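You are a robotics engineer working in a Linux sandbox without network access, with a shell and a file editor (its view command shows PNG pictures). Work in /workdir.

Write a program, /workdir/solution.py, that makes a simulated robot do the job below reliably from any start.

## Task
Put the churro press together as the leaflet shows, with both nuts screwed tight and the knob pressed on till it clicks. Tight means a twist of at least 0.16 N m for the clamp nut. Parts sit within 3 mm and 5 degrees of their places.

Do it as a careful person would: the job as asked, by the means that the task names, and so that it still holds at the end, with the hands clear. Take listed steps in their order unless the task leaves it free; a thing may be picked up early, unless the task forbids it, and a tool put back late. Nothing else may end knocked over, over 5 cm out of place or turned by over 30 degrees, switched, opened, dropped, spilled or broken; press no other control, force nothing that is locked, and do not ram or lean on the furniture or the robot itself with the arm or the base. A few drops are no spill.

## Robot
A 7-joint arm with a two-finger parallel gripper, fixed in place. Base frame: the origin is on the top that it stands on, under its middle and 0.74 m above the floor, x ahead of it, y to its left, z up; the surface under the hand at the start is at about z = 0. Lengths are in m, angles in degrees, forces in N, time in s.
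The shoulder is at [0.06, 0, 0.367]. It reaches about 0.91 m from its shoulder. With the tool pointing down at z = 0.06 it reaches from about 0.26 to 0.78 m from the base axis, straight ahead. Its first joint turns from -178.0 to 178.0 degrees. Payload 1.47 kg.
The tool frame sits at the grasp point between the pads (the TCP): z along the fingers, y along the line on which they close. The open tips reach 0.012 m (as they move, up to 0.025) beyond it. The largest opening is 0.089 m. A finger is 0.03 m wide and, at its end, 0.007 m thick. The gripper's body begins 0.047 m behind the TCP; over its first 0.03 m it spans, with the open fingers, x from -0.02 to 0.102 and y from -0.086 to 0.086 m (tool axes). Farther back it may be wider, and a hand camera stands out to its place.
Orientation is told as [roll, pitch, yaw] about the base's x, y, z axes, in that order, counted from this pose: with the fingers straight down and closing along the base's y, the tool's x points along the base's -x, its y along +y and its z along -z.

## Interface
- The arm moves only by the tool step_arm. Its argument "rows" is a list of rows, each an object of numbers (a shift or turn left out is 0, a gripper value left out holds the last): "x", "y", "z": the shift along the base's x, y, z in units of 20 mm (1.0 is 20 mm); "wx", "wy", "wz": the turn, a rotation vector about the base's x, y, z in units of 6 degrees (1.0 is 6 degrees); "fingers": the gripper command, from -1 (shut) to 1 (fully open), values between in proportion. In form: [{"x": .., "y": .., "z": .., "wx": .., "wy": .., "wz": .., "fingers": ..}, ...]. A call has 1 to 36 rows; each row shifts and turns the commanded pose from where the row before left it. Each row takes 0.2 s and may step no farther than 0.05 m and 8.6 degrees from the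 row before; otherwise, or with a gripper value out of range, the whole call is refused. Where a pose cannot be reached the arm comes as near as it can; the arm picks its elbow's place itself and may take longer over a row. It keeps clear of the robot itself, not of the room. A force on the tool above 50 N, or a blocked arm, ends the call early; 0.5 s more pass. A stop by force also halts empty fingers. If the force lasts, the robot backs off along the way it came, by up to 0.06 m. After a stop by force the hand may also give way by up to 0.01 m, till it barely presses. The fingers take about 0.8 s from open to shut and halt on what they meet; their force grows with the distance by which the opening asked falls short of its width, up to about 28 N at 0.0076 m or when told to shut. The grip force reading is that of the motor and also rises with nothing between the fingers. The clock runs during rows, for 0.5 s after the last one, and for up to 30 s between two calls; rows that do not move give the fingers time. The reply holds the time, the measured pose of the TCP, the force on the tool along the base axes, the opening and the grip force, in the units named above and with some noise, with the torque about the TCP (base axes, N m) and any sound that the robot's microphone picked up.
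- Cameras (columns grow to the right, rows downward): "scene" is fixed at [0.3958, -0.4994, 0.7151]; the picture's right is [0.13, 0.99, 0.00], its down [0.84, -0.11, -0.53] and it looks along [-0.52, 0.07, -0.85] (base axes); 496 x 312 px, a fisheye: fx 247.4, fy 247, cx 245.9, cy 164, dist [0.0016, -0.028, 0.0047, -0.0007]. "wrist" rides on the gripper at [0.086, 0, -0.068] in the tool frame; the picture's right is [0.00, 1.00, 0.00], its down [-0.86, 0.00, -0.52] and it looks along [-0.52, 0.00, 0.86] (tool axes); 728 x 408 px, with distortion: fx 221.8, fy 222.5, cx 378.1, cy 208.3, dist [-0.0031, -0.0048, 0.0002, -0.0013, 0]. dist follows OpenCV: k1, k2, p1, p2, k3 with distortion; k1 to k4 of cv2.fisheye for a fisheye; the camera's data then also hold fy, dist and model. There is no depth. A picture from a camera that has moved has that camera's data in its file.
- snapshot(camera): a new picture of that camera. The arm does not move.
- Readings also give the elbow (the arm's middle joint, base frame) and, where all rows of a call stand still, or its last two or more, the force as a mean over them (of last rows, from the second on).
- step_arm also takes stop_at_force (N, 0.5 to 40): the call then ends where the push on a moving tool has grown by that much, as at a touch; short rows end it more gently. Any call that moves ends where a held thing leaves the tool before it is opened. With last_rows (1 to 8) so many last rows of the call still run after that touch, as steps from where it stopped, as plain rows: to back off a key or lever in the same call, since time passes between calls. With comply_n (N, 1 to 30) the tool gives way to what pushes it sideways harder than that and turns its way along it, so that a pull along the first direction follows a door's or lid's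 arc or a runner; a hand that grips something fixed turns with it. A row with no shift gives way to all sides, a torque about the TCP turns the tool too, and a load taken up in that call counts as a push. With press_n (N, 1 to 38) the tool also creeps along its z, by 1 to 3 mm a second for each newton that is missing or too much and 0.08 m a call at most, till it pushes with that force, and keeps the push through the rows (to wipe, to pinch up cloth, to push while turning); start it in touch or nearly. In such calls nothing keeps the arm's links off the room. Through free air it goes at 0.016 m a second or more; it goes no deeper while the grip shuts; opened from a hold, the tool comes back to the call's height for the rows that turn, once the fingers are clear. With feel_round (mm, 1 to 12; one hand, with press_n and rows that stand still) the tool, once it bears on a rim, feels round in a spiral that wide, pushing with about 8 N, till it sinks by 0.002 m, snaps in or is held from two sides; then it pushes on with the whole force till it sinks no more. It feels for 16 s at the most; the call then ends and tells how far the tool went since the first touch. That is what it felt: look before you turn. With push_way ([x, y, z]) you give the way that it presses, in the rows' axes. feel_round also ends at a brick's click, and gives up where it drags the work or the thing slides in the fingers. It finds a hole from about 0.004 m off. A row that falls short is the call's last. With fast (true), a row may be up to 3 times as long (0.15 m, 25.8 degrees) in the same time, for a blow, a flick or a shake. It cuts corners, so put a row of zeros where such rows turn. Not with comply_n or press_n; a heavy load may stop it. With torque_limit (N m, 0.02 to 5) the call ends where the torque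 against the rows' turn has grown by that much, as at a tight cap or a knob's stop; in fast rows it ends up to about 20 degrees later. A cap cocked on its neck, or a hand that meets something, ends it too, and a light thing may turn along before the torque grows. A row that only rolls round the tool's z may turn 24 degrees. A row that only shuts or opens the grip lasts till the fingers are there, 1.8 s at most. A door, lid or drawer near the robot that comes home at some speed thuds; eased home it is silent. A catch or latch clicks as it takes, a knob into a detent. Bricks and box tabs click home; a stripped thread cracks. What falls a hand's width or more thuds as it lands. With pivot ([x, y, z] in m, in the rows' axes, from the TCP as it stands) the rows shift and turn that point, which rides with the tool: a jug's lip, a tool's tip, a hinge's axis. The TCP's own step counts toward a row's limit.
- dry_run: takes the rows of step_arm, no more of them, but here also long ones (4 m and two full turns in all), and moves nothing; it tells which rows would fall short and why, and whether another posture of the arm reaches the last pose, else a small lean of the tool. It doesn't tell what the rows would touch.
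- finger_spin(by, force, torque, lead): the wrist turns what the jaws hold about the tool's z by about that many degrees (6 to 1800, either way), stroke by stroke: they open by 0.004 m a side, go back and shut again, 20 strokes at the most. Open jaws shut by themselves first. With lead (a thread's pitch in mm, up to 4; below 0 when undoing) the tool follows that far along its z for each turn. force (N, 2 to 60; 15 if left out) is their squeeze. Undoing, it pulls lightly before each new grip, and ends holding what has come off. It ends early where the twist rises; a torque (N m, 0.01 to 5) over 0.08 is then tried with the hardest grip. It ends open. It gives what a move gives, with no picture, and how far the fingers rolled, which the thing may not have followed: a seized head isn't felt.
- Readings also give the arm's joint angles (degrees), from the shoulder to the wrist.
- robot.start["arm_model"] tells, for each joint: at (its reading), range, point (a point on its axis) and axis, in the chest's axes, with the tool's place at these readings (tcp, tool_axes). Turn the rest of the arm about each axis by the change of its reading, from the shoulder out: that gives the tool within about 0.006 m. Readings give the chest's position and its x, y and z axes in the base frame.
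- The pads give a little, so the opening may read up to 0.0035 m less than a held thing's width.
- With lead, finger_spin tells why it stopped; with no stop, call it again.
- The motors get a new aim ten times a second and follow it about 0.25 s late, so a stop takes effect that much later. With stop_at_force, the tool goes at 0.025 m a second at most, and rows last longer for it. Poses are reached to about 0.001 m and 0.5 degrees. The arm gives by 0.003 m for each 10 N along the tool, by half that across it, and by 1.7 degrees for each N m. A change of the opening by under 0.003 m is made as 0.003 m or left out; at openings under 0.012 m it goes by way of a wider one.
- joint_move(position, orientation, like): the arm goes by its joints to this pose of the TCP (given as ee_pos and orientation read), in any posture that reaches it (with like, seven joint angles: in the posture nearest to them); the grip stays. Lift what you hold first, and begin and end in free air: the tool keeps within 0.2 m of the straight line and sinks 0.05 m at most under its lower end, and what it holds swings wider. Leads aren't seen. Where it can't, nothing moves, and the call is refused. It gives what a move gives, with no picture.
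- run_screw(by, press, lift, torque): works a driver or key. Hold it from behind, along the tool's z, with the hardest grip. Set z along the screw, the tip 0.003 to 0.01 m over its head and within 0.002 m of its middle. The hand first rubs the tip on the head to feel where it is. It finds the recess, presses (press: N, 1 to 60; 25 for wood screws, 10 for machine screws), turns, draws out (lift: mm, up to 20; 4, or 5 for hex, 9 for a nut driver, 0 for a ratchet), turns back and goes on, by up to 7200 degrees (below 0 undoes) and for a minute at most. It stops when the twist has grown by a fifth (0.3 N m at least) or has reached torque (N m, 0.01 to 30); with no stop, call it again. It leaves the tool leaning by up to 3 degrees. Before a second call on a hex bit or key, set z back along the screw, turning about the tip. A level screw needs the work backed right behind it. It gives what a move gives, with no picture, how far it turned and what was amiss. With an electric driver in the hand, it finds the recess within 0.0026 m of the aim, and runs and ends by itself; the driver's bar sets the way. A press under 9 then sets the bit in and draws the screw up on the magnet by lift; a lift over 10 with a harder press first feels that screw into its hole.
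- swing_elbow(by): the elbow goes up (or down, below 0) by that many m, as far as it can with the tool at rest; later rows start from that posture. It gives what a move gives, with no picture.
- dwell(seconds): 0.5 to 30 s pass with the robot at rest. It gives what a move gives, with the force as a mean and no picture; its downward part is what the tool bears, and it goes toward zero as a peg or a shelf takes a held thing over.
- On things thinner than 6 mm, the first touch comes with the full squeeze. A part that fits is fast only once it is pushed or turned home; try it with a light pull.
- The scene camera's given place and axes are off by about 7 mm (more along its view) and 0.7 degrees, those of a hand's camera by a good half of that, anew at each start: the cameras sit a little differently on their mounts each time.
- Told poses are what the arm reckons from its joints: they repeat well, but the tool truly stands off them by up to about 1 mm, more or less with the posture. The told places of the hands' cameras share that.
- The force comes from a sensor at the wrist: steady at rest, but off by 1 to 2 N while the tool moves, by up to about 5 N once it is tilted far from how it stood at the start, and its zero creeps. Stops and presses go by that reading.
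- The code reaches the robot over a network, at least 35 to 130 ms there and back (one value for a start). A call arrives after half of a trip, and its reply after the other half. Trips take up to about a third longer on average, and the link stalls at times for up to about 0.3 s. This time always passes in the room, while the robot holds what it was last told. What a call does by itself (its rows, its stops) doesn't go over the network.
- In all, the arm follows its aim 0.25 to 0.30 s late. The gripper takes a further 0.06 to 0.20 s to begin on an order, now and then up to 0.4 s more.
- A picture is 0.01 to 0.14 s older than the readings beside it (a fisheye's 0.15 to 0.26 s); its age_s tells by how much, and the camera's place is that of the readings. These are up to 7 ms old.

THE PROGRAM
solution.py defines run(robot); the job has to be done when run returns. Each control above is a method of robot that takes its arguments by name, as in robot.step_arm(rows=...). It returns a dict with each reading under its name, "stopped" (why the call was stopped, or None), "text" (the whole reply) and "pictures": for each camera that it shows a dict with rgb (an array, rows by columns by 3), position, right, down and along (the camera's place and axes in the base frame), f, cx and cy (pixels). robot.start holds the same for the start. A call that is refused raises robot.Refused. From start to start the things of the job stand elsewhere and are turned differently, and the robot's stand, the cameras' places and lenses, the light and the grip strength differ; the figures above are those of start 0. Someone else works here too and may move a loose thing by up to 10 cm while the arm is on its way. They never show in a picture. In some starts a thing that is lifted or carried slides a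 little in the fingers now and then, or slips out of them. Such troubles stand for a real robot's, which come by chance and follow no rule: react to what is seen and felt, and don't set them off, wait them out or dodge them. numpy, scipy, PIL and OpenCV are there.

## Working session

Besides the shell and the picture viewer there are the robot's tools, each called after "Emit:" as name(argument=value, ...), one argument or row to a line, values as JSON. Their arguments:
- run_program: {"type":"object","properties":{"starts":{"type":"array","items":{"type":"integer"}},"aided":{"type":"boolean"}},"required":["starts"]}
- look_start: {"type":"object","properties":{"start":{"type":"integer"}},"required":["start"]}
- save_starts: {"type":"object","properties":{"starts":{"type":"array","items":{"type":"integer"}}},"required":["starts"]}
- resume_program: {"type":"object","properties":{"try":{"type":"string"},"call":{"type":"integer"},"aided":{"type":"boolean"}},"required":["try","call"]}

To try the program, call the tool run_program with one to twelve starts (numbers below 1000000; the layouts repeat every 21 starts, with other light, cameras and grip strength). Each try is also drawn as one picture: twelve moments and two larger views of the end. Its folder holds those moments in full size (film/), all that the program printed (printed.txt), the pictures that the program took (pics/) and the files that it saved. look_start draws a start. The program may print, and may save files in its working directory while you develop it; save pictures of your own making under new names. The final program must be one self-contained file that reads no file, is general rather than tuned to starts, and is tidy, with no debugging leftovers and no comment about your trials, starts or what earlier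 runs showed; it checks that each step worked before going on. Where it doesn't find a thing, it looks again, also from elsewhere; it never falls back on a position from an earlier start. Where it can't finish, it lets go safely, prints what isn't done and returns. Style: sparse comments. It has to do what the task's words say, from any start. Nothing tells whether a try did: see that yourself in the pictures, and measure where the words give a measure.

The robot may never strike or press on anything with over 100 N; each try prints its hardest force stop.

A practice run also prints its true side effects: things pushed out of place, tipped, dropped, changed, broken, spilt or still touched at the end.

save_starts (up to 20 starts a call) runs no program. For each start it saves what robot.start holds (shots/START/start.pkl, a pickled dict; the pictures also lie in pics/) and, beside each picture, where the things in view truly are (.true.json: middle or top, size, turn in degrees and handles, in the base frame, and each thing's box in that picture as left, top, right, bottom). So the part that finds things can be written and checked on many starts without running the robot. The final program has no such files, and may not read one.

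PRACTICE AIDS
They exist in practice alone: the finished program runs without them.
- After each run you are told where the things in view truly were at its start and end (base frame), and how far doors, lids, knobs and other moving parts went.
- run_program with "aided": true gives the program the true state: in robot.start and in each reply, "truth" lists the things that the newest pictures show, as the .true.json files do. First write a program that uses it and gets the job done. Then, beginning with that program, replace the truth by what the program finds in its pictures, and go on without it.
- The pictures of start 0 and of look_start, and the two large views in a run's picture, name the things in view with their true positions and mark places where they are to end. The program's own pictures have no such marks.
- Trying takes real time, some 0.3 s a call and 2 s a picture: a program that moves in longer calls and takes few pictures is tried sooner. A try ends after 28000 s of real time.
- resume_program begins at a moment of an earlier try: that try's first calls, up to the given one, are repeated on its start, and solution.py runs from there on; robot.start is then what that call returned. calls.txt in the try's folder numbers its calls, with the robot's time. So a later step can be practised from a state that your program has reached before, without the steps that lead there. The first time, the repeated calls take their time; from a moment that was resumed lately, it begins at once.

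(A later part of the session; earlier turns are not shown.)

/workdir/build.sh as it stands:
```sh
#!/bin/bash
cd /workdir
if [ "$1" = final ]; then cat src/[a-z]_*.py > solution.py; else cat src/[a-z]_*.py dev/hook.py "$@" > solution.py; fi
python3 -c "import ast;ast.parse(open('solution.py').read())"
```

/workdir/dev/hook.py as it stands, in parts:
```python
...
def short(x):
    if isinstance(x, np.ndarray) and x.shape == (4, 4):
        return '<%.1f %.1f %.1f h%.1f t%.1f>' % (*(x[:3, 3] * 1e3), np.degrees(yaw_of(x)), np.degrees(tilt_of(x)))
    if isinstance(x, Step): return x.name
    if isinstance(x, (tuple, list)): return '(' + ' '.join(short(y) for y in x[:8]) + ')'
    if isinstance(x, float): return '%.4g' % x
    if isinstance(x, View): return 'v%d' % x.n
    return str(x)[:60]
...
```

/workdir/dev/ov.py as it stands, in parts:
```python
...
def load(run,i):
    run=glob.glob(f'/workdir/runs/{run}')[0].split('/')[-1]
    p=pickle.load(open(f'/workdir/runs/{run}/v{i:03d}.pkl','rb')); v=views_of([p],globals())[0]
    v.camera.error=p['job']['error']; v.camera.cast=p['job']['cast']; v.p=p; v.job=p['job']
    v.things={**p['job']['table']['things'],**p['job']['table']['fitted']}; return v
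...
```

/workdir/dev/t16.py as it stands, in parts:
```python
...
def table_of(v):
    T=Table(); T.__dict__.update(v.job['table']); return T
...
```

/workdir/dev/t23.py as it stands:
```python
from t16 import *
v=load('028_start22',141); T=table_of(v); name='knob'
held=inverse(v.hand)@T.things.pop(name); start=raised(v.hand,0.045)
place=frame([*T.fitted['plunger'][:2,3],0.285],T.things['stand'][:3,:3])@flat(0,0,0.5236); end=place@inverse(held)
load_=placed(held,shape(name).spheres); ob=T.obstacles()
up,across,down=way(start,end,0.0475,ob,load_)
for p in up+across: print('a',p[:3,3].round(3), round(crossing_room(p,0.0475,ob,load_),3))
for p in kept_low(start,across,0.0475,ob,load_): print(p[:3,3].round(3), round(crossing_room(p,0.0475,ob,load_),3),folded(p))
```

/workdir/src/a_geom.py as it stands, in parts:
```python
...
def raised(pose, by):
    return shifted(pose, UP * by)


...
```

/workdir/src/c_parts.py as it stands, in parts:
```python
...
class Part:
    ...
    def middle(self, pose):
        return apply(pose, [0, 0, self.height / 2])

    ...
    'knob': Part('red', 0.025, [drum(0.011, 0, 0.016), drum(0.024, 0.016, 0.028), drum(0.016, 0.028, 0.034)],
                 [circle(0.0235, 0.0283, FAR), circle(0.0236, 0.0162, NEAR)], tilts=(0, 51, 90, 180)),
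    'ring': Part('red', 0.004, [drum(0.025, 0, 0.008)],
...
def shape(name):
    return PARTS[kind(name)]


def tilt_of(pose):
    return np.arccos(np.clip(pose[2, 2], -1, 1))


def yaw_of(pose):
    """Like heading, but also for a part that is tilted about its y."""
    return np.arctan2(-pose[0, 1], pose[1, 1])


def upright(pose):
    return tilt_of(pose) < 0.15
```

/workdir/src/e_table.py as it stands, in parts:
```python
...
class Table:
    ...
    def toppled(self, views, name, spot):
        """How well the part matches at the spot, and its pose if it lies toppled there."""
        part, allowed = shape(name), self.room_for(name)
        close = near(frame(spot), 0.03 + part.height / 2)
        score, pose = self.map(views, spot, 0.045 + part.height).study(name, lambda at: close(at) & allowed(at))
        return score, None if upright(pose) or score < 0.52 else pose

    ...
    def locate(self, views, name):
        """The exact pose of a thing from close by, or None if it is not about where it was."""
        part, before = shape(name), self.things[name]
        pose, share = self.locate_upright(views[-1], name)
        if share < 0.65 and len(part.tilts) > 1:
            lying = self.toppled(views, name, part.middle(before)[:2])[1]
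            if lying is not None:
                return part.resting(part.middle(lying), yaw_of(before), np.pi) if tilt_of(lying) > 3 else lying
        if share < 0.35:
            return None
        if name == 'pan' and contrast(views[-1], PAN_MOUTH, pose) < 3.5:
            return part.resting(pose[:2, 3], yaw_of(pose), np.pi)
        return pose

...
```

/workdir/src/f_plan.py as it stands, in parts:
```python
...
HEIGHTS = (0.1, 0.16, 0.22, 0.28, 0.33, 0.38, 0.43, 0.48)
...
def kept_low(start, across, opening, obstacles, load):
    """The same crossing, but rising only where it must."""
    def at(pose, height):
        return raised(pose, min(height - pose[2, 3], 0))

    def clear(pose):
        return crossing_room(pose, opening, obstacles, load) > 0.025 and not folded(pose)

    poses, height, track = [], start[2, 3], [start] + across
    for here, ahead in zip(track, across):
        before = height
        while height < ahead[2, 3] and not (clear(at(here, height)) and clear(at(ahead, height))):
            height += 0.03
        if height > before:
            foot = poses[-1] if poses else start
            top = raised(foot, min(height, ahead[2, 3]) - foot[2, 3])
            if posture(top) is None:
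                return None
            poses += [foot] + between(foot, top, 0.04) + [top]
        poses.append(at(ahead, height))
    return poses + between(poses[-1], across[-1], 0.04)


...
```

```bash
cd /workdir; grep -A3 "> locate (v1[12][0-9] v1[123][0-9]) knob" runs/028_start22/log.txt | cut -c1-130; echo; for n in knob nozzle holder collar barrel plunger nut; do echo -n "$n: "; cat runs/02[248]*/log.txt | grep -A2 "> locate .*$n" | awk '/fit/{if($NF>m)m=$NF} /^--/{printf "%s ",m; m=0} END{print m}' | tr ' ' '\n' | sort -n | tr '\n' ' '; echo; done
```

```text
> locate (v111 v112) knob
  fit <292.4 -238.6 0.0 h-0.0 t0.0> inhand <11.4 -0.9 88.2 h139.2 t150.1> 0.46
  fit <301.6 -254.0 0.0 h-0.0 t0.0> inhand <26.5 3.5 79.4 h139.2 t150.1> 0.21
< locate <294.0 -240.0 34.0 h-0.0 t180.0>
--
> locate (v114 v115) knob
  fit <335.8 -481.7 0.0 h-60.3 t0.0> inhand <-7.9 1.5 97.8 h179.9 t170.3> 0.35
  fit <335.8 -481.6 0.0 h-60.3 t0.0> inhand <-7.9 1.5 97.8 h179.9 t170.3> 0.35
< locate <325.8 -464.8 24.0 h-60.0 t90.0>
--
> locate (v117 v118) knob
  fit <335.5 -486.1 0.0 h-60.3 t0.0> inhand <-3.2 3.1 97.2 h-179.9 t170.2> 0.69
  fit <335.5 -486.1 0.0 h-60.3 t0.0> inhand <-3.2 3.1 97.2 h-179.9 t170.2> 0.69
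< locate <335.5 -486.1 0.0 h-60.3 t0.0>
--
> locate (v119 v120) knob
  fit <336.1 -485.5 0.0 h-60.3 t0.0> inhand <0.0 -1.0 97.2 h135.0 t179.8> 0.35
  fit <336.1 -485.5 0.0 h-60.3 t0.0> inhand <0.0 -1.0 97.2 h135.0 t179.8> 0.35
< locate <330.0 -468.7 8.5 h-70.0 t51.0>
--
> locate (v121 v122) knob
  fit <335.8 -485.9 0.0 h-70.0 t0.0> inhand <-5.8 0.8 96.6 h180.0 t170.0> 0.73
  fit <335.8 -485.9 0.0 h-70.0 t0.0> inhand <-5.8 0.8 96.6 h180.0 t170.0> 0.73
< locate <335.8 -485.9 0.0 h-70.0 t0.0>
--
> locate (v123 v124) knob
  fit <335.3 -482.9 0.0 h-70.0 t0.0> inhand <-1.2 0.3 97.7 h150.0 t179.7> 0.42
  fit <335.3 -482.9 0.0 h-70.0 t0.0> inhand <-1.2 0.3 97.7 h150.0 t179.7> 0.42
< locate <330.3 -468.5 8.5 h-70.0 t51.0>
--
> locate (v125 v126) knob
  fit <335.8 -485.6 0.0 h-70.0 t0.0> inhand <-5.9 0.6 97.2 h-179.9 t170.1> 0.73
  fit <335.8 -485.6 0.0 h-70.0 t0.0> inhand <-5.9 0.6 97.2 h-179.9 t170.1> 0.73
< locate <335.8 -485.6 0.0 h-70.0 t0.0>
--
> locate (v127 v128) knob
  fit <335.0 -483.2 0.0 h-70.0 t0.0> inhand <-1.6 0.3 97.0 h150.0 t179.7> 0.50
  fit <335.0 -483.2 0.0 h-70.0 t0.0> inhand <-1.6 0.3 97.0 h150.0 t179.7> 0.50
< locate <324.3 -472.5 8.5 h-50.0 t51.0>
--
> locate (v129 v130) knob
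  fit <335.2 -485.0 0.0 h-50.0 t0.0> inhand <-16.4 0.2 95.4 h-179.9 t150.1> 0.46
  fit <335.2 -485.0 0.0 h-50.0 t0.0> inhand <-16.4 0.2 95.4 h-179.9 t150.1> 0.46
< locate <328.2 -469.7 8.5 h-65.0 t51.0>

knob:  0 0 0 0 0 0 0.35 0.35 0.38 0.42 0.46 0.46 0.50 0.69 0.73 0.73 0.92 0.92 0.96 0.96 0.98 0.98 0.98 1.00 1.00 
nozzle:  0 0 0 0 0 0 0 0 0 0 0.95 0.95 0.96 0.96 0.97 0.97 0.97 0.98 0.99 
holder:  0 0 0 0 0 0 0 0 0 0 0 0.86 0.91 0.94 0.94 0.95 0.95 0.96 0.96 0.96 0.96 0.97 0.97 0.97 1.00 1.00 1.00 
collar:  0 0 0 0 0.91 0.91 0.95 0.95 0.95 0.96 0.98 0.98 0.98 1.00 
barrel:  0 0 0 0 0 0 0 0 0.64 0.71 0.81 0.82 0.88 0.89 0.90 0.95 1.00 
plunger:  0 0 0 0 0 0 0 0 0 0 0.68 0.74 0.75 0.75 0.84 0.84 0.84 0.87 0.87 1.00 
nut:  0 0 0 0 0 0 0 0 0 0 0 0 0 0 0 0 0 0 0 0.72 0.73 0.74 0.75 0.76 0.76 0.76 0.76 0.76 0.77 0.77 0.77 0.77 0.77 0.77 0.77 0.77 0.77 0.77 0.77 0.77 0.77 0.77 0.78 0.78 0.78 0.78 0.78 0.78 0.78 0.78 0.78 0.78 0.78 0.78 0.78 0.78 0.78 0.78 0.78 0.78 0.79 0.79 0.79 0.79 0.79 0.79 0.79 0.79 0.79 0.79 0.79 0.80 0.80 0.80 0.80 0.80 0.80 0.80 0.80 0.80 0.80 0.80 0.80 0.80 0.80 0.80 0.80 0.81 0.81 0.81 0.81 0.81 0.81 0.82 0.82 0.82 0.83 0.88 
```

```bash
cd /workdir; python3 - <<'E'
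def sub(f,a,b):
    s=open(f).read(); assert s.count(a)==1,(f,a,s.count(a)); open(f,'w').write(s.replace(a,b))
sub('src/c_parts.py','tilts=(0, 51, 90, 180)','tilts=(0, 58, 100, 180)')
sub('src/e_table.py','''        if share < 0.65 and len(part.tilts) > 1:''','''        if share < (0.65 if upright(before) and name != 'knob' else 0.88) and len(part.tilts) > 1:''')
sub('src/f_plan.py','''    poses, height, track = [], start[2, 3], [start] + across
''','''    poses, height, track = [], start[2, 3], [raised(start, HEIGHTS[-1])] + across
''')
E
cd dev; python3 t23.py | grep -v "^a"; cat > t24.py <<'E'
from t16 import *
for i in (110,112,115,118,120,122,124,126,128,130,140,100):
    V=[load('028_start22',k) for k in (i-1,i)]; T=table_of(V[1]); T.false_leads=[]
    p=T.locate(V,'knob'); print(i,shape('knob').middle(p),np.degrees([yaw_of(p),tilt_of(p)]).round(), T.toppled(V,'knob',shape('knob').middle(p)[:2])[0])
E
python3 t24.py
```

```text
[ 0.195 -0.371  0.081] 0.016 False
[ 0.195 -0.371  0.111] 0.046 False
[ 0.195 -0.371  0.111] 0.046 False
[ 0.23  -0.352  0.111] 0.046 False
[ 0.262 -0.33   0.111] 0.046 False
[ 0.292 -0.305  0.111] 0.046 False
[ 0.319 -0.278  0.111] 0.046 False
[ 0.343 -0.248  0.111] 0.046 False
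[ 0.363 -0.216  0.111] 0.046 False
[ 0.38  -0.183  0.111] 0.046 False
[ 0.393 -0.148  0.111] 0.046 False
[ 0.403 -0.113  0.111] 0.03 False
[ 0.403 -0.113  0.111] 0.03 False
[ 0.403 -0.113  0.151] 0.033 False
[ 0.403 -0.113  0.191] 0.041 False
[ 0.403 -0.113  0.231] 0.049 False
[ 0.403 -0.113  0.231] 0.049 False
[ 0.409 -0.077  0.231] 0.026 False
[ 0.409 -0.077  0.231] 0.026 False
[ 0.409 -0.077  0.261] 0.03 False
[ 0.409 -0.077  0.291] 0.041 False
[ 0.409 -0.077  0.291] 0.041 False
[ 0.411 -0.041  0.291] 0.033 False
[ 0.411 -0.041  0.291] 0.033 False
[ 0.411 -0.041  0.318] 0.048 False
[ 0.411 -0.041  0.318] 0.048 False
[ 0.409 -0.006  0.318] 0.031 False
[0.404 0.029 0.321] 0.021 False
[0.404 0.029 0.321] 0.021 False
110 [ 0.293 -0.241  0.017] [ -0. 180.] 0.9312871776639274
112 [ 0.294 -0.24   0.017] [ -0. 180.] 0.8867451369356913
115 [ 0.3343 -0.4795  0.0255] [-55. 100.] 0.8408456990765059
118 [ 0.3336 -0.4828  0.0208] [-65.  58.] 0.9134590432336986
120 [ 0.3325 -0.4831  0.0208] [-55.  58.] 0.9300154806083784
122 [ 0.3335 -0.4821  0.0208] [-65.  58.] 0.9121992747333584
124 [ 0.3328 -0.4829  0.0208] [-55.  58.] 0.9308056859796339
126 [ 0.3338 -0.4819  0.0208] [-65.  58.] 0.9170575811743309
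128 [ 0.3328 -0.4826  0.0208] [-60.  58.] 0.9200737736761201
130 [ 0.3338 -0.4816  0.0208] [-65.  58.] 0.8957006133582361
140 [ 0.1952 -0.3712  0.017 ] [-0.  0.] 0.9231042176145687
100 [ 0.3165 -0.1833  0.017 ] [-0.  0.] 0.9272818457195655
```

```bash
cd /workdir; sed -i "s/    if isinstance(x, (tuple, list)): return '(' + ' '.join(short(y) for y in x\[:8\]) + ')'/    if isinstance(x, (tuple, list)): return ('(' + ' '.join(short(y) for y in x[:8]) + ')')[:110]/" dev/hook.py; ./build.sh
```

```text
(no output)
```

Emit:
run_program(
  starts=[34,35,36,37,38,39,40,41],
  aided=true,
)

```text
start 34: the program ran to its end; ended at 1736 s after 805 calls; force stops 0; side effects: none; picture: runs/029_start34/film.png
truly, at the start (base frame, m): press stand middle [0.47, -0.129, 0.122], turned -33.0 degrees; drip pan middle [0.318, 0.011, 0.009], turned -41.0 degrees; bridge plate middle [0.2, -0.128, 0.006], turned 141.0 degrees; nozzle holder middle [0.295, 0.142, 0.022], turned 126.0 degrees; star nozzle middle [0.586, -0.024, 0.019], turned -123.0 degrees; seal ring middle [0.177, 0.147, 0.004], turned 92.0 degrees; dough barrel middle [0.714, -0.035, 0.055], turned -73.0 degrees; dough plunger middle [0.72, -0.239, 0.076], turned 70.0 degrees; guide bar middle [0.688, -0.371, 0.007], turned 151.0 degrees; stop collar middle [0.516, -0.339, 0.006], turned -9.0 degrees; clamp nut middle [0.46, 0.063, 0.008], turned 91.0 degrees; clamp nut middle [0.63, -0.108, 0.008], turned 135.0 degrees; palm knob middle [0.802, -0.337, 0.017], turned 20.0 degrees
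truly, at the end (base frame, m): press stand middle [0.485, -0.111, 0.122], turned -19.0 degrees; drip pan middle [0.487, -0.11, 0.024], turned -19.0 degrees; bridge plate middle [0.485, -0.111, 0.081], turned 161.0 degrees; nozzle holder middle [0.484, -0.111, 0.095], turned 106.0 degrees; dough barrel middle [0.484, -0.111, 0.163], turned -81.0 degrees; dough plunger middle [0.484, -0.111, 0.184], turned 72.0 degrees; guide bar middle [0.486, -0.111, 0.225], turned 161.0 degrees; stop collar middle [0.484, -0.111, 0.238], turned 47.0 degrees; clamp nut middle [0.559, -0.137, 0.24], turned 89.0 degrees; clamp nut middle [0.412, -0.086, 0.24], turned 87.0 degrees; palm knob middle [-0.008, -0.139, 0.021], turned 64.0 degrees; nozzle rest middle [0.4, 0.103, 0.016], turned 135.0 degrees
Stopped: there is no room to take the knob. Not fitted: knob.

start 35: the program ran to its end; ended at 1000 s after 388 calls; force stops 0; side effects: none; picture: runs/029_start35/film.png
truly, at the start (base frame, m): press stand middle [0.268, -0.135, 0.122], turned -97.0 degrees; drip pan middle [0.335, 0.065, 0.009], turned 96.0 degrees; bridge plate middle [0.199, 0.141, 0.006], turned -90.0 degrees; nozzle holder middle [0.295, 0.172, 0.022], turned -78.0 degrees; star nozzle middle [0.199, 0.288, 0.019], turned -138.0 degrees; seal ring middle [0.333, 0.271, 0.004], turned -47.0 degrees; dough barrel middle [0.189, -0.402, 0.055], turned 49.0 degrees; dough plunger middle [0.278, -0.434, 0.076], turned -180.0 degrees; guide bar middle [0.067, -0.336, 0.007], turned -71.0 degrees; stop collar middle [0.439, -0.144, 0.006], turned -85.0 degrees; clamp nut middle [0.315, 0.368, 0.008], turned -167.0 degrees; clamp nut middle [0.369, -0.297, 0.008], turned -32.0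 degrees; palm knob middle [0.436, -0.369, 0.017], turned -125.0 degrees; churro press leaflet middle [0.564, 0.144, 0.133], turned -90.0 degrees; nozzle rest middle [0.405, 0.09, 0.016], turned 90.0 degrees
truly, at the end (base frame, m): press stand middle [0.267, -0.135, 0.122], turned -97.0 degrees; drip pan middle [0.266, -0.136, 0.024], turned -97.0 degrees; bridge plate middle [0.266, -0.135, 0.081], turned 83.0 degrees; nozzle holder middle [0.265, -0.135, 0.095], turned -150.0 degrees; dough barrel middle [0.265, -0.135, 0.163], turned 91.0 degrees; dough plunger middle [0.266, -0.136, 0.184], turned -158.0 degrees; guide bar middle [0.267, -0.136, 0.225], turned -97.0 degrees; stop collar middle [0.266, -0.136, 0.238], turned -102.0 degrees; clamp nut middle [0.277, -0.058, 0.24], turned 171.0 degrees; clamp nut middle [0.257, -0.212, 0.24], turned 44.0 degrees; palm knob middle [0.266, -0.136, 0.265], turned -112.0 degrees
The churro press is put together.

start 36: the program ran to its end; ended at 1307 s after 527 calls; force stops 0; side effects: none; picture: runs/029_start36/film.png
truly, at the start (base frame, m): press stand middle [0.222, -0.116, 0.122], turned -105.0 degrees; drip pan middle [0.269, 0.072, 0.009], turned -90.0 degrees; bridge plate middle [0.166, 0.156, 0.006], turned -98.0 degrees; nozzle holder middle [0.388, 0.171, 0.022], turned 1.0 degrees; star nozzle middle [0.439, -0.191, 0.019], turned -157.0 degrees; seal ring middle [0.344, 0.334, 0.004], turned -100.0 degrees; dough barrel middle [0.431, -0.322, 0.055], turned -157.0 degrees; dough plunger middle [0.235, -0.571, 0.076], turned 127.0 degrees; guide bar middle [0.162, -0.357, 0.007], turned -105.0 degrees; stop collar middle [0.355, -0.45, 0.006], turned -6.0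 degrees; clamp nut middle [0.273, 0.295, 0.008], turned -117.0 degrees; clamp nut middle [0.096, -0.227, 0.008], turned -171.0 degrees; palm knob middle [0.298, -0.322, 0.017], turned 136.0 degrees; churro press leaflet middle [0.542, 0.09, 0.133], turned -90.0 degrees; nozzle rest middle [0.355, 0.09, 0.016], turned 90.0 degrees
truly, at the end (base frame, m): press stand middle [0.221, -0.116, 0.122], turned -105.0 degrees; drip pan middle [0.221, -0.117, 0.024], turned -105.0 degrees; bridge plate middle [0.22, -0.116, 0.081], turned -105.0 degrees; nozzle holder middle [0.219, -0.117, 0.095], turned 162.0 degrees; dough barrel middle [0.218, -0.117, 0.163], turned -151.0 degrees; guide bar middle [0.221, -0.117, 0.225], turned -105.0 degrees; stop collar middle [0.22, -0.118, 0.238], turned 19.0 degrees; clamp nut middle [0.241, -0.041, 0.24], turned -115.0 degrees; clamp nut middle [0.202, -0.191, 0.24], turned -36.0 degrees; palm knob middle [0.219, -0.117, 0.265], turned 162.0 degrees; nozzle rest middle [0.355, 0.09, 0.016], turned 90.0 degrees
The churro press is put together.

start 37: the program ran to its end; ended at 1064 s after 461 calls; force stops 0; side effects: none; picture: runs/029_start37/film.png
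truly, at the start (base frame, m): press stand middle [0.321, -0.305, 0.122], turned -156.0 degrees; drip pan middle [0.318, -0.129, 0.009], turned 144.0 degrees; bridge plate middle [0.188, -0.041, 0.006], turned -111.0 degrees; nozzle holder middle [0.31, 0.077, 0.022], turned -169.0 degrees; star nozzle middle [0.323, -0.022, 0.019], turned -20.0 degrees; seal ring middle [0.399, 0.093, 0.004], turned -40.0 degrees; dough barrel middle [0.513, -0.357, 0.055], turned -176.0 degrees; dough plunger middle [0.501, -0.568, 0.076], turned 59.0 degrees; guide bar middle [0.042, -0.342, 0.007], turned 33.0 degrees; stop collar middle [0.445, -0.457, 0.006], turned 112.0 degrees; clamp nut middle [0.245, 0.209, 0.008], turned -94.0 degrees; clamp nut middle [0.347, -0.483, 0.008], turned 61.0 degrees; palm knob middle [0.279, -0.474, 0.017], turned 105.0 degrees; nozzle rest middle [0.405, -0.06, 0.016], turned 90.0 degrees; churro press leaflet middle [0.572, 0.008, 0.133], turned -91.0 degrees
truly, at the end (base frame, m): press stand middle [0.321, -0.305, 0.122], turned -156.0 degrees; drip pan middle [0.321, -0.305, 0.024], turned -156.0 degrees; bridge plate middle [0.322, -0.306, 0.081], turned 24.0 degrees; nozzle holder middle [0.322, -0.306, 0.095], turned 144.0 degrees; dough barrel middle [0.323, -0.307, 0.163], turned -172.0 degrees; dough plunger middle [0.321, -0.307, 0.184], turned 51.0 degrees; guide bar middle [0.321, -0.306, 0.225], turned -156.0 degrees; stop collar middle [0.321, -0.307, 0.238], turned 105.0 degrees; clamp nut middle [0.393, -0.274, 0.24], turned -101.0 degrees; clamp nut middle [0.25, -0.336, 0.24], turned 113.0 degrees; palm knob middle [0.321, -0.307, 0.265], turned 113.0 degrees; nozzle rest middle [0.405, -0.06, 0.016], turned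 90.0 degrees
The churro press is put together.

start 38: the program ran to its end; ended at 1227 s after 549 calls; force stops 0; side effects: none; picture: runs/029_start38/film.png
truly, at the start (base frame, m): press stand middle [0.504, -0.14, 0.122], turned 134.0 degrees; drip pan middle [0.343, -0.034, 0.009], turned -20.0 degrees; bridge plate middle [0.31, -0.154, 0.006], turned -48.0 degrees; nozzle holder middle [0.354, 0.119, 0.022], turned -119.0 degrees; star nozzle middle [0.662, -0.043, 0.019], turned -125.0 degrees; seal ring middle [0.419, 0.173, 0.004], turned 140.0 degrees; dough barrel middle [0.634, -0.287, 0.055], turned 150.0 degrees; dough plunger middle [0.806, -0.033, 0.076], turned -1.0 degrees; guide bar middle [0.56, -0.492, 0.007], turned 112.0 degrees; stop collar middle [0.703, -0.325, 0.006], turned 92.0 degrees; clamp nut middle [0.257, 0.087, 0.008], turned 109.0 degrees; clamp nut middle [0.567, -0.339, 0.008], turned 107.0 degrees; palm knob middle [0.585, -0.009, 0.017], turned 116.0 degrees
truly, at the end (base frame, m): press stand middle [0.504, -0.14, 0.122], turned 134.0 degrees; drip pan middle [0.505, -0.14, 0.024], turned -46.0 degrees; bridge plate middle [0.504, -0.14, 0.081], turned -46.0 degrees; nozzle holder middle [0.504, -0.14, 0.095], turned -145.0 degrees; dough barrel middle [0.503, -0.14, 0.163], turned 164.0 degrees; guide bar middle [0.504, -0.14, 0.225], turned 134.0 degrees; stop collar middle [0.504, -0.141, 0.238], turned 104.0 degrees; clamp nut middle [0.45, -0.084, 0.24], turned -97.0 degrees; clamp nut middle [0.558, -0.195, 0.24], turned -167.0 degrees; palm knob middle [0.504, -0.141, 0.265], turned 101.0 degrees; nozzle rest middle [0.47, 0.103, 0.016], turned 135.0 degrees
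The churro press is put together.

start 39: the program ran to its end; ended at 1098 s after 462 calls; force stops 0; side effects: none; picture: runs/029_start39/film.png
truly, at the start (base frame, m): press stand middle [0.539, -0.092, 0.122], turned 49.0 degrees; drip pan middle [0.298, 0.221, 0.009], turned 131.0 degrees; bridge plate middle [0.21, 0.042, 0.006], turned -32.0 degrees; nozzle holder middle [0.26, 0.336, 0.022], turned -102.0 degrees; star nozzle middle [0.38, -0.037, 0.019], turned -143.0 degrees; seal ring middle [0.371, 0.084, 0.004], turned -174.0 degrees; dough barrel middle [0.69, -0.186, 0.055], turned -31.0 degrees; dough plunger middle [0.832, -0.073, 0.076], turned 17.0 degrees; guide bar middle [0.57, -0.312, 0.007], turned 32.0 degrees; stop collar middle [0.745, -0.048, 0.006], turned 168.0 degrees; clamp nut middle [0.079, 0.261, 0.008], turned 172.0 degrees; clamp nut middle [0.426, -0.285, 0.008], turned 140.0 degrees; palm knob middle [0.629, -0.4, 0.017], turned 147.0 degrees
truly, at the end (base frame, m): press stand middle [0.539, -0.093, 0.122], turned 49.0 degrees; drip pan middle [0.539, -0.092, 0.024], turned 49.0 degrees; bridge plate middle [0.539, -0.092, 0.081], turned 50.0 degrees; nozzle holder middle [0.54, -0.093, 0.095], turned 177.0 degrees; dough barrel middle [0.54, -0.092, 0.163], turned -26.0 degrees; dough plunger middle [0.54, -0.092, 0.184], turned 6.0 degrees; guide bar middle [0.539, -0.092, 0.225], turned 49.0 degrees; stop collar middle [0.54, -0.093, 0.238], turned 159.0 degrees; clamp nut middle [0.488, -0.152, 0.24], turned 35.0 degrees; clamp nut middle [0.589, -0.033, 0.24], turned -103.0 degrees; palm knob middle [0.54, -0.092, 0.265], turned 166.0 degrees
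The churro press is put together.

start 40: the program ran to its end; ended at 1163 s after 485 calls; force stops 0; side effects: none; picture: runs/029_start40/film.png
truly, at the start (base frame, m): press stand middle [0.341, -0.35, 0.122], turned -151.0 degrees; drip pan middle [0.334, -0.13, 0.009], turned -77.0 degrees; bridge plate middle [0.181, -0.105, 0.006], turned -97.0 degrees; nozzle holder middle [0.39, 0.127, 0.022], turned 176.0 degrees; star nozzle middle [0.431, -0.176, 0.023], turned -56.0 degrees; seal ring middle [0.437, -0.082, 0.004], turned -146.0 degrees; dough barrel middle [0.31, -0.508, 0.055], turned 101.0 degrees; dough plunger middle [0.148, -0.485, 0.076], turned 53.0 degrees; guide bar middle [0.133, -0.654, 0.007], turned 10.0 degrees; stop collar middle [0.373, -0.753, 0.006], turned 163.0 degrees; clamp nut middle [0.357, -0.007, 0.008], turned 3.0 degrees; clamp nut middle [0.46, -0.712, 0.008], turned 163.0 degrees; palm knob middle [0.232, -0.55, 0.017], turned -152.0 degrees
truly, at the end (base frame, m): press stand middle [0.341, -0.349, 0.122], turned -151.0 degrees; drip pan middle [0.342, -0.348, 0.024], turned 29.0 degrees; bridge plate middle [0.341, -0.35, 0.081], turned -151.0 degrees; nozzle holder middle [0.341, -0.35, 0.095], turned 120.0 degrees; dough barrel middle [0.34, -0.35, 0.163], turned 125.0 degrees; dough plunger middle [0.34, -0.35, 0.184], turned 78.0 degrees; guide bar middle [0.341, -0.349, 0.225], turned -151.0 degrees; stop collar middle [0.34, -0.35, 0.238], turned -128.0 degrees; clamp nut middle [0.409, -0.312, 0.24], turned 49.0 degrees; clamp nut middle [0.273, -0.387, 0.24], turned 69.0 degrees; palm knob middle [0.34, -0.35, 0.265], turned -129.0 degrees; nozzle rest middle [0.431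, -0.176, 0.016], turned 124.0 degrees
The churro press is put together.

start 41: the program ran to its end; ended at 1194 s after 527 calls; force stops 0; side effects: none; picture: runs/029_start41/film.png
truly, at the start (base frame, m): press stand middle [0.289, -0.179, 0.122], turned -86.0 degrees; drip pan middle [0.305, 0.025, 0.009], turned -66.0 degrees; bridge plate middle [0.173, 0.049, 0.006], turned -105.0 degrees; nozzle holder middle [0.171, 0.262, 0.022], turned 21.0 degrees; star nozzle middle [0.322, 0.17, 0.019], turned 127.0 degrees; seal ring middle [0.397, 0.261, 0.004], turned -83.0 degrees; dough barrel middle [0.447, -0.061, 0.055], turned 172.0 degrees; dough plunger middle [0.41, -0.206, 0.076], turned -163.0 degrees; guide bar middle [0.187, -0.518, 0.007], turned -81.0 degrees; stop collar middle [0.264, -0.385, 0.006], turned 46.0 degrees; clamp nut middle [0.409, 0.184, 0.008], turned 167.0 degrees; clamp nut middle [0.127, -0.258, 0.008], turned -3.0 degrees; palm knob middle [0.04, -0.293, 0.017], turned 15.0 degrees; nozzle rest middle [0.405, 0.04, 0.016], turned 90.0 degrees
truly, at the end (base frame, m): press stand middle [0.289, -0.179, 0.122], turned -86.0 degrees; drip pan middle [0.289, -0.18, 0.024], turned -87.0 degrees; bridge plate middle [0.289, -0.18, 0.081], turned -87.0 degrees; nozzle holder middle [0.288, -0.181, 0.095], turned -81.0 degrees; dough barrel middle [0.288, -0.182, 0.163], turned 177.0 degrees; dough plunger middle [0.289, -0.181, 0.184], turned -169.0 degrees; guide bar middle [0.288, -0.18, 0.225], turned -86.0 degrees; stop collar middle [0.289, -0.181, 0.238], turned 70.0 degrees; clamp nut middle [0.294, -0.257, 0.24], turned 116.0 degrees; clamp nut middle [0.284, -0.101, 0.24], turned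 122.0 degrees; palm knob middle [0.289, -0.181, 0.265], turned 68.0 degrees; nozzle rest middle [0.405, 0.04, 0.016], turned 90.0 degrees
The churro press is put together.
```

```bash
cd /workdir; ./S '029*'; grep -c WAY runs/029*/log.txt; grep -h "^!" runs/029*/log.txt | sort | uniq -c; grep -n "FORCE" runs/029_start34/log.txt | cut -c1-150 | head -40
```

```text
== 029_start34 12 parts; Stopped: there is no room to take the knob. Not fitted: knob.
  LOST bar #452 thud [0.6168, -0.295, 0.3107] [0.
   aside:plate slid:plate noclose:nozzle nolocate:nozzle rehover:nozzle search:nozzle rehover:nozzle noclose:nozzle noclose:nozzle rehover:nozzle rehover:nozzle aside:nozzle rehover:nozzle aside:nozzle aside:ring aside:bar search:bar aside:secondnut slid:collar rehover:knob aside:knob search:knob
== 029_start35 12 parts; The churro press is put together.
   slid:pan slid:plate slid:nozzle
== 029_start36 12 parts; The churro press is put together.
  LOST ring #222 thud [0.3516, -0.0573, 0.2186] [0
   aside:plate feel:plate noclose:ring rehover:ring search:ring slid:barrel slid:plunger feel:bar feel:firstnut slid:collar
== 029_start37 12 parts; The churro press is put together.
   noclose:plate aside:plate rehover:plate aside:plunger
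== 029_start38 12 parts; The churro press is put together.
  LOST plate #74  [0.4065, -0.1721, 0.1582] [0
  LOST plate #158  [0.3511, -0.1503, 0.1016] [-
   search:plate nolocate:plate rehover:plate nolocate:plate rehover:plate noclose:plate nolocate:plate rehover:plate search:plate aside:plunger slid:bar aside:collar
== 029_start39 12 parts; The churro press is put together.
   noclose:plate noclose:plate aside:plate aside:plunger aside:firstnut
== 029_start40 12 parts; The churro press is put together.
   aside:plate rehover:plate feel:plate feel:bar slid:bar aside:firstnut aside:collar
== 029_start41 12 parts; The churro press is put together.
  LOST holder #150  [0.2928, 0.1653, 0.1219] [0.
  LOST barrel #264  [0.447, -0.0625, 0.1506] [-0
   aside:plate feel:plate search:holder search:barrel feel:bar aside:collar
runs/029_start34/log.txt:0
runs/029_start35/log.txt:0
runs/029_start36/log.txt:0
runs/029_start37/log.txt:0
runs/029_start38/log.txt:0
runs/029_start39/log.txt:0
runs/029_start40/log.txt:0
runs/029_start41/log.txt:0
      1 ! close_on Failed the part slipped out of the fingers
      1 ! fit_part Failed there is no room to take the knob
      1 ! hover_over Failed the arm met something on its way down
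      5 ! hover_over Failed there is no room to take the knob
      1 ! press_on Failed the knob does not click
      1 ! put_in Failed the knob does not click
      5 ! put_in Failed the part slipped out of the fingers
      1 ! take Failed the arm met something on its way down
      1 ! take Failed the part slipped out of the fingers
      5 ! take Failed there is no room to take the knob
78:   #56 step_ 15 2.5 t 123.0 [0.4845, -0.1068, 0.0465] [0.0, -0.1, 147.0] F [-0.3, 0.2, 0.8] M [-0.07, -0.04, -0.01] op 0.0027 24.3 J [-16, 29, 2, 1
128:   #81 step_ 13 1.5 t 161.5 [0.2921, -0.1956, 0.0238] [0.3, 0.0, 136.9] F [0.0, 0.3, -2.7] M [-0.1, -0.04, -0.01] op 0.054 26.9 J [-42, 23, -2, 15
174:   #107 step_ 23 2.5 t 212.4 [0.457, -0.1473, 0.1085] [-0.2, 0.2, 146.9] F [-0.1, 0.3, -2.2] M [-0.05, 0.06, -0.01] op 0.008 26.8 J [-23, 16, 3, 1
228:   #135 step_ 20 2.5 t 256.9 [0.4692, -0.1284, 0.1195] [-0.3, -0.5, 176.8] F [-0.1, 0.3, 0.1] M [-0.07, -0.04, 0.0] op 0.0588 27.1 J [3, 16, -20, 
340:   #206 step_ 13 4 t 373.1 [0.5991, -0.095, 0.032] [0.4, -29.8, 179.9] F [0.0, 0.2, 0.8] M [-0.03, 0.01, -0.01] op 0.0677 0.2 J [-4, 66, -7, 64, 2
356:   #216 step_ 13 4 t 396.6 [0.5945, -0.0907, 0.0316] [-0.2, -30.0, -75.0] F [0.6, 0.5, 0.6] M [-0.07, 0.02, -0.01] op 0.0677 0.1 J [2, 43, -6, 112
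427:   #257 step_ 13 1.5 t 491.2 [0.3778, -0.3285, 0.036] [0.0, -34.1, 25.2] F [0.1, 0.1, -0.5] M [0.0, 0.01, 0.0] op 0.0488 27.1 J [-52, 36, -4, 126,
480:   #288 step_ 13 1.5 t 552.9 [0.4248, -0.4348, 0.04] [-0.5, 64.1, 129.6] F [0.1, 0.5, 0.5] M [-0.03, 0.0, -0.03] op 0.0484 26.4 J [-49, 68, -1, 12
522:   #311 step_ 9 2.5 t 594.1 [0.4687, -0.1286, 0.1395] [0.0, 0.0, 176.6] F [0.0, 0.0, 0.1] M [-0.01, 0.03, -0.02] op 0.0496 26.9 J [-18, 12, 1, 138
570:   #339 step_ 13 1.5 t 642.1 [0.2902, 0.3977, 0.0283] [0.2, -19.8, -10.6] F [0.2, 0.1, 0.4] M [0.0, 0.03, -0.01] op 0.05 17.6 J [68, 35, -6, 128, 
610:   #362 step_ 11 2.5 t 686.9 [0.4693, -0.1288, 0.1397] [-0.3, 0.0, 176.8] F [0.3, 0.3, 0.8] M [-0.01, 0.03, -0.01] op 0.0492 16.9 J [-17, 12, 0, 1
658:   #386 step_ 19 2.5 t 722.0 [0.4696, -0.1281, 0.2144] [-0.1, -0.4, 161.9] F [0.1, -0.1, 0.3] M [0.02, 0.02, -0.01] op 0.0508 26.4 J [-14, 2, -3, 
713:   #412 step_ 8 2.5 t 764.6 [0.4696, -0.1282, 0.2591] [0.1, 0.2, 162.0] F [0.1, -0.2, 0.3] M [0.03, 0.0, 0.0] op 0.01 26.7 J [-13, -3, -5, 132, 0,
757:   #436 step_ 13 1.5 t 802.7 [0.6331, -0.3144, 0.0265] [0.0, 0.0, 111.0] F [0.0, -0.1, -1.8] M [0.03, 0.0, -0.01] op 0.036 27.4 J [-28, 61, -1, 74
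862:   #499 step_ 22 2.5 t 910.5 [0.4697, -0.1283, 0.2446] [-0.3, -0.4, 147.0] F [0.2, -0.2, -1.8] M [0.06, 0.01, -0.01] op 0.036 26.9 J [-20, -1, 3, 
919:   #526 step_ 15 2.5 t 953.3 [0.5345, -0.1716, 0.2696] [-0.4, -0.1, -123.4] F [0.8, -1.5, 0.0] M [0.05, -0.02, -0.01] op 0.0296 27.3 J [-19, 10, -
975:   #555 step_ 13 1.5 t 1155.3 [0.6902, -0.1113, 0.0289] [0.0, -10.2, -162.9] F [0.3, -0.2, 0.9] M [0.04, -0.03, -0.01] op 0.0312 26.8 J [-8, 66, -
1014:   #577 step_ 15 2.5 t 1193.7 [0.4043, -0.0854, 0.2704] [0.0, -0.2, -117.7] F [1.3, -0.5, 0.4] M [0.03, -0.02, 0.0] op 0.0296 26.8 J [-12, -18, -
1178:   #670 step_ 13 1.5 t 1525.8 [0.5994, -0.3777, 0.0392] [0.0, 53.9, 144.7] F [0.3, -0.3, 0.6] M [0.01, -0.03, -0.01] op 0.0476 27.2 J [-68, 78, 4
```

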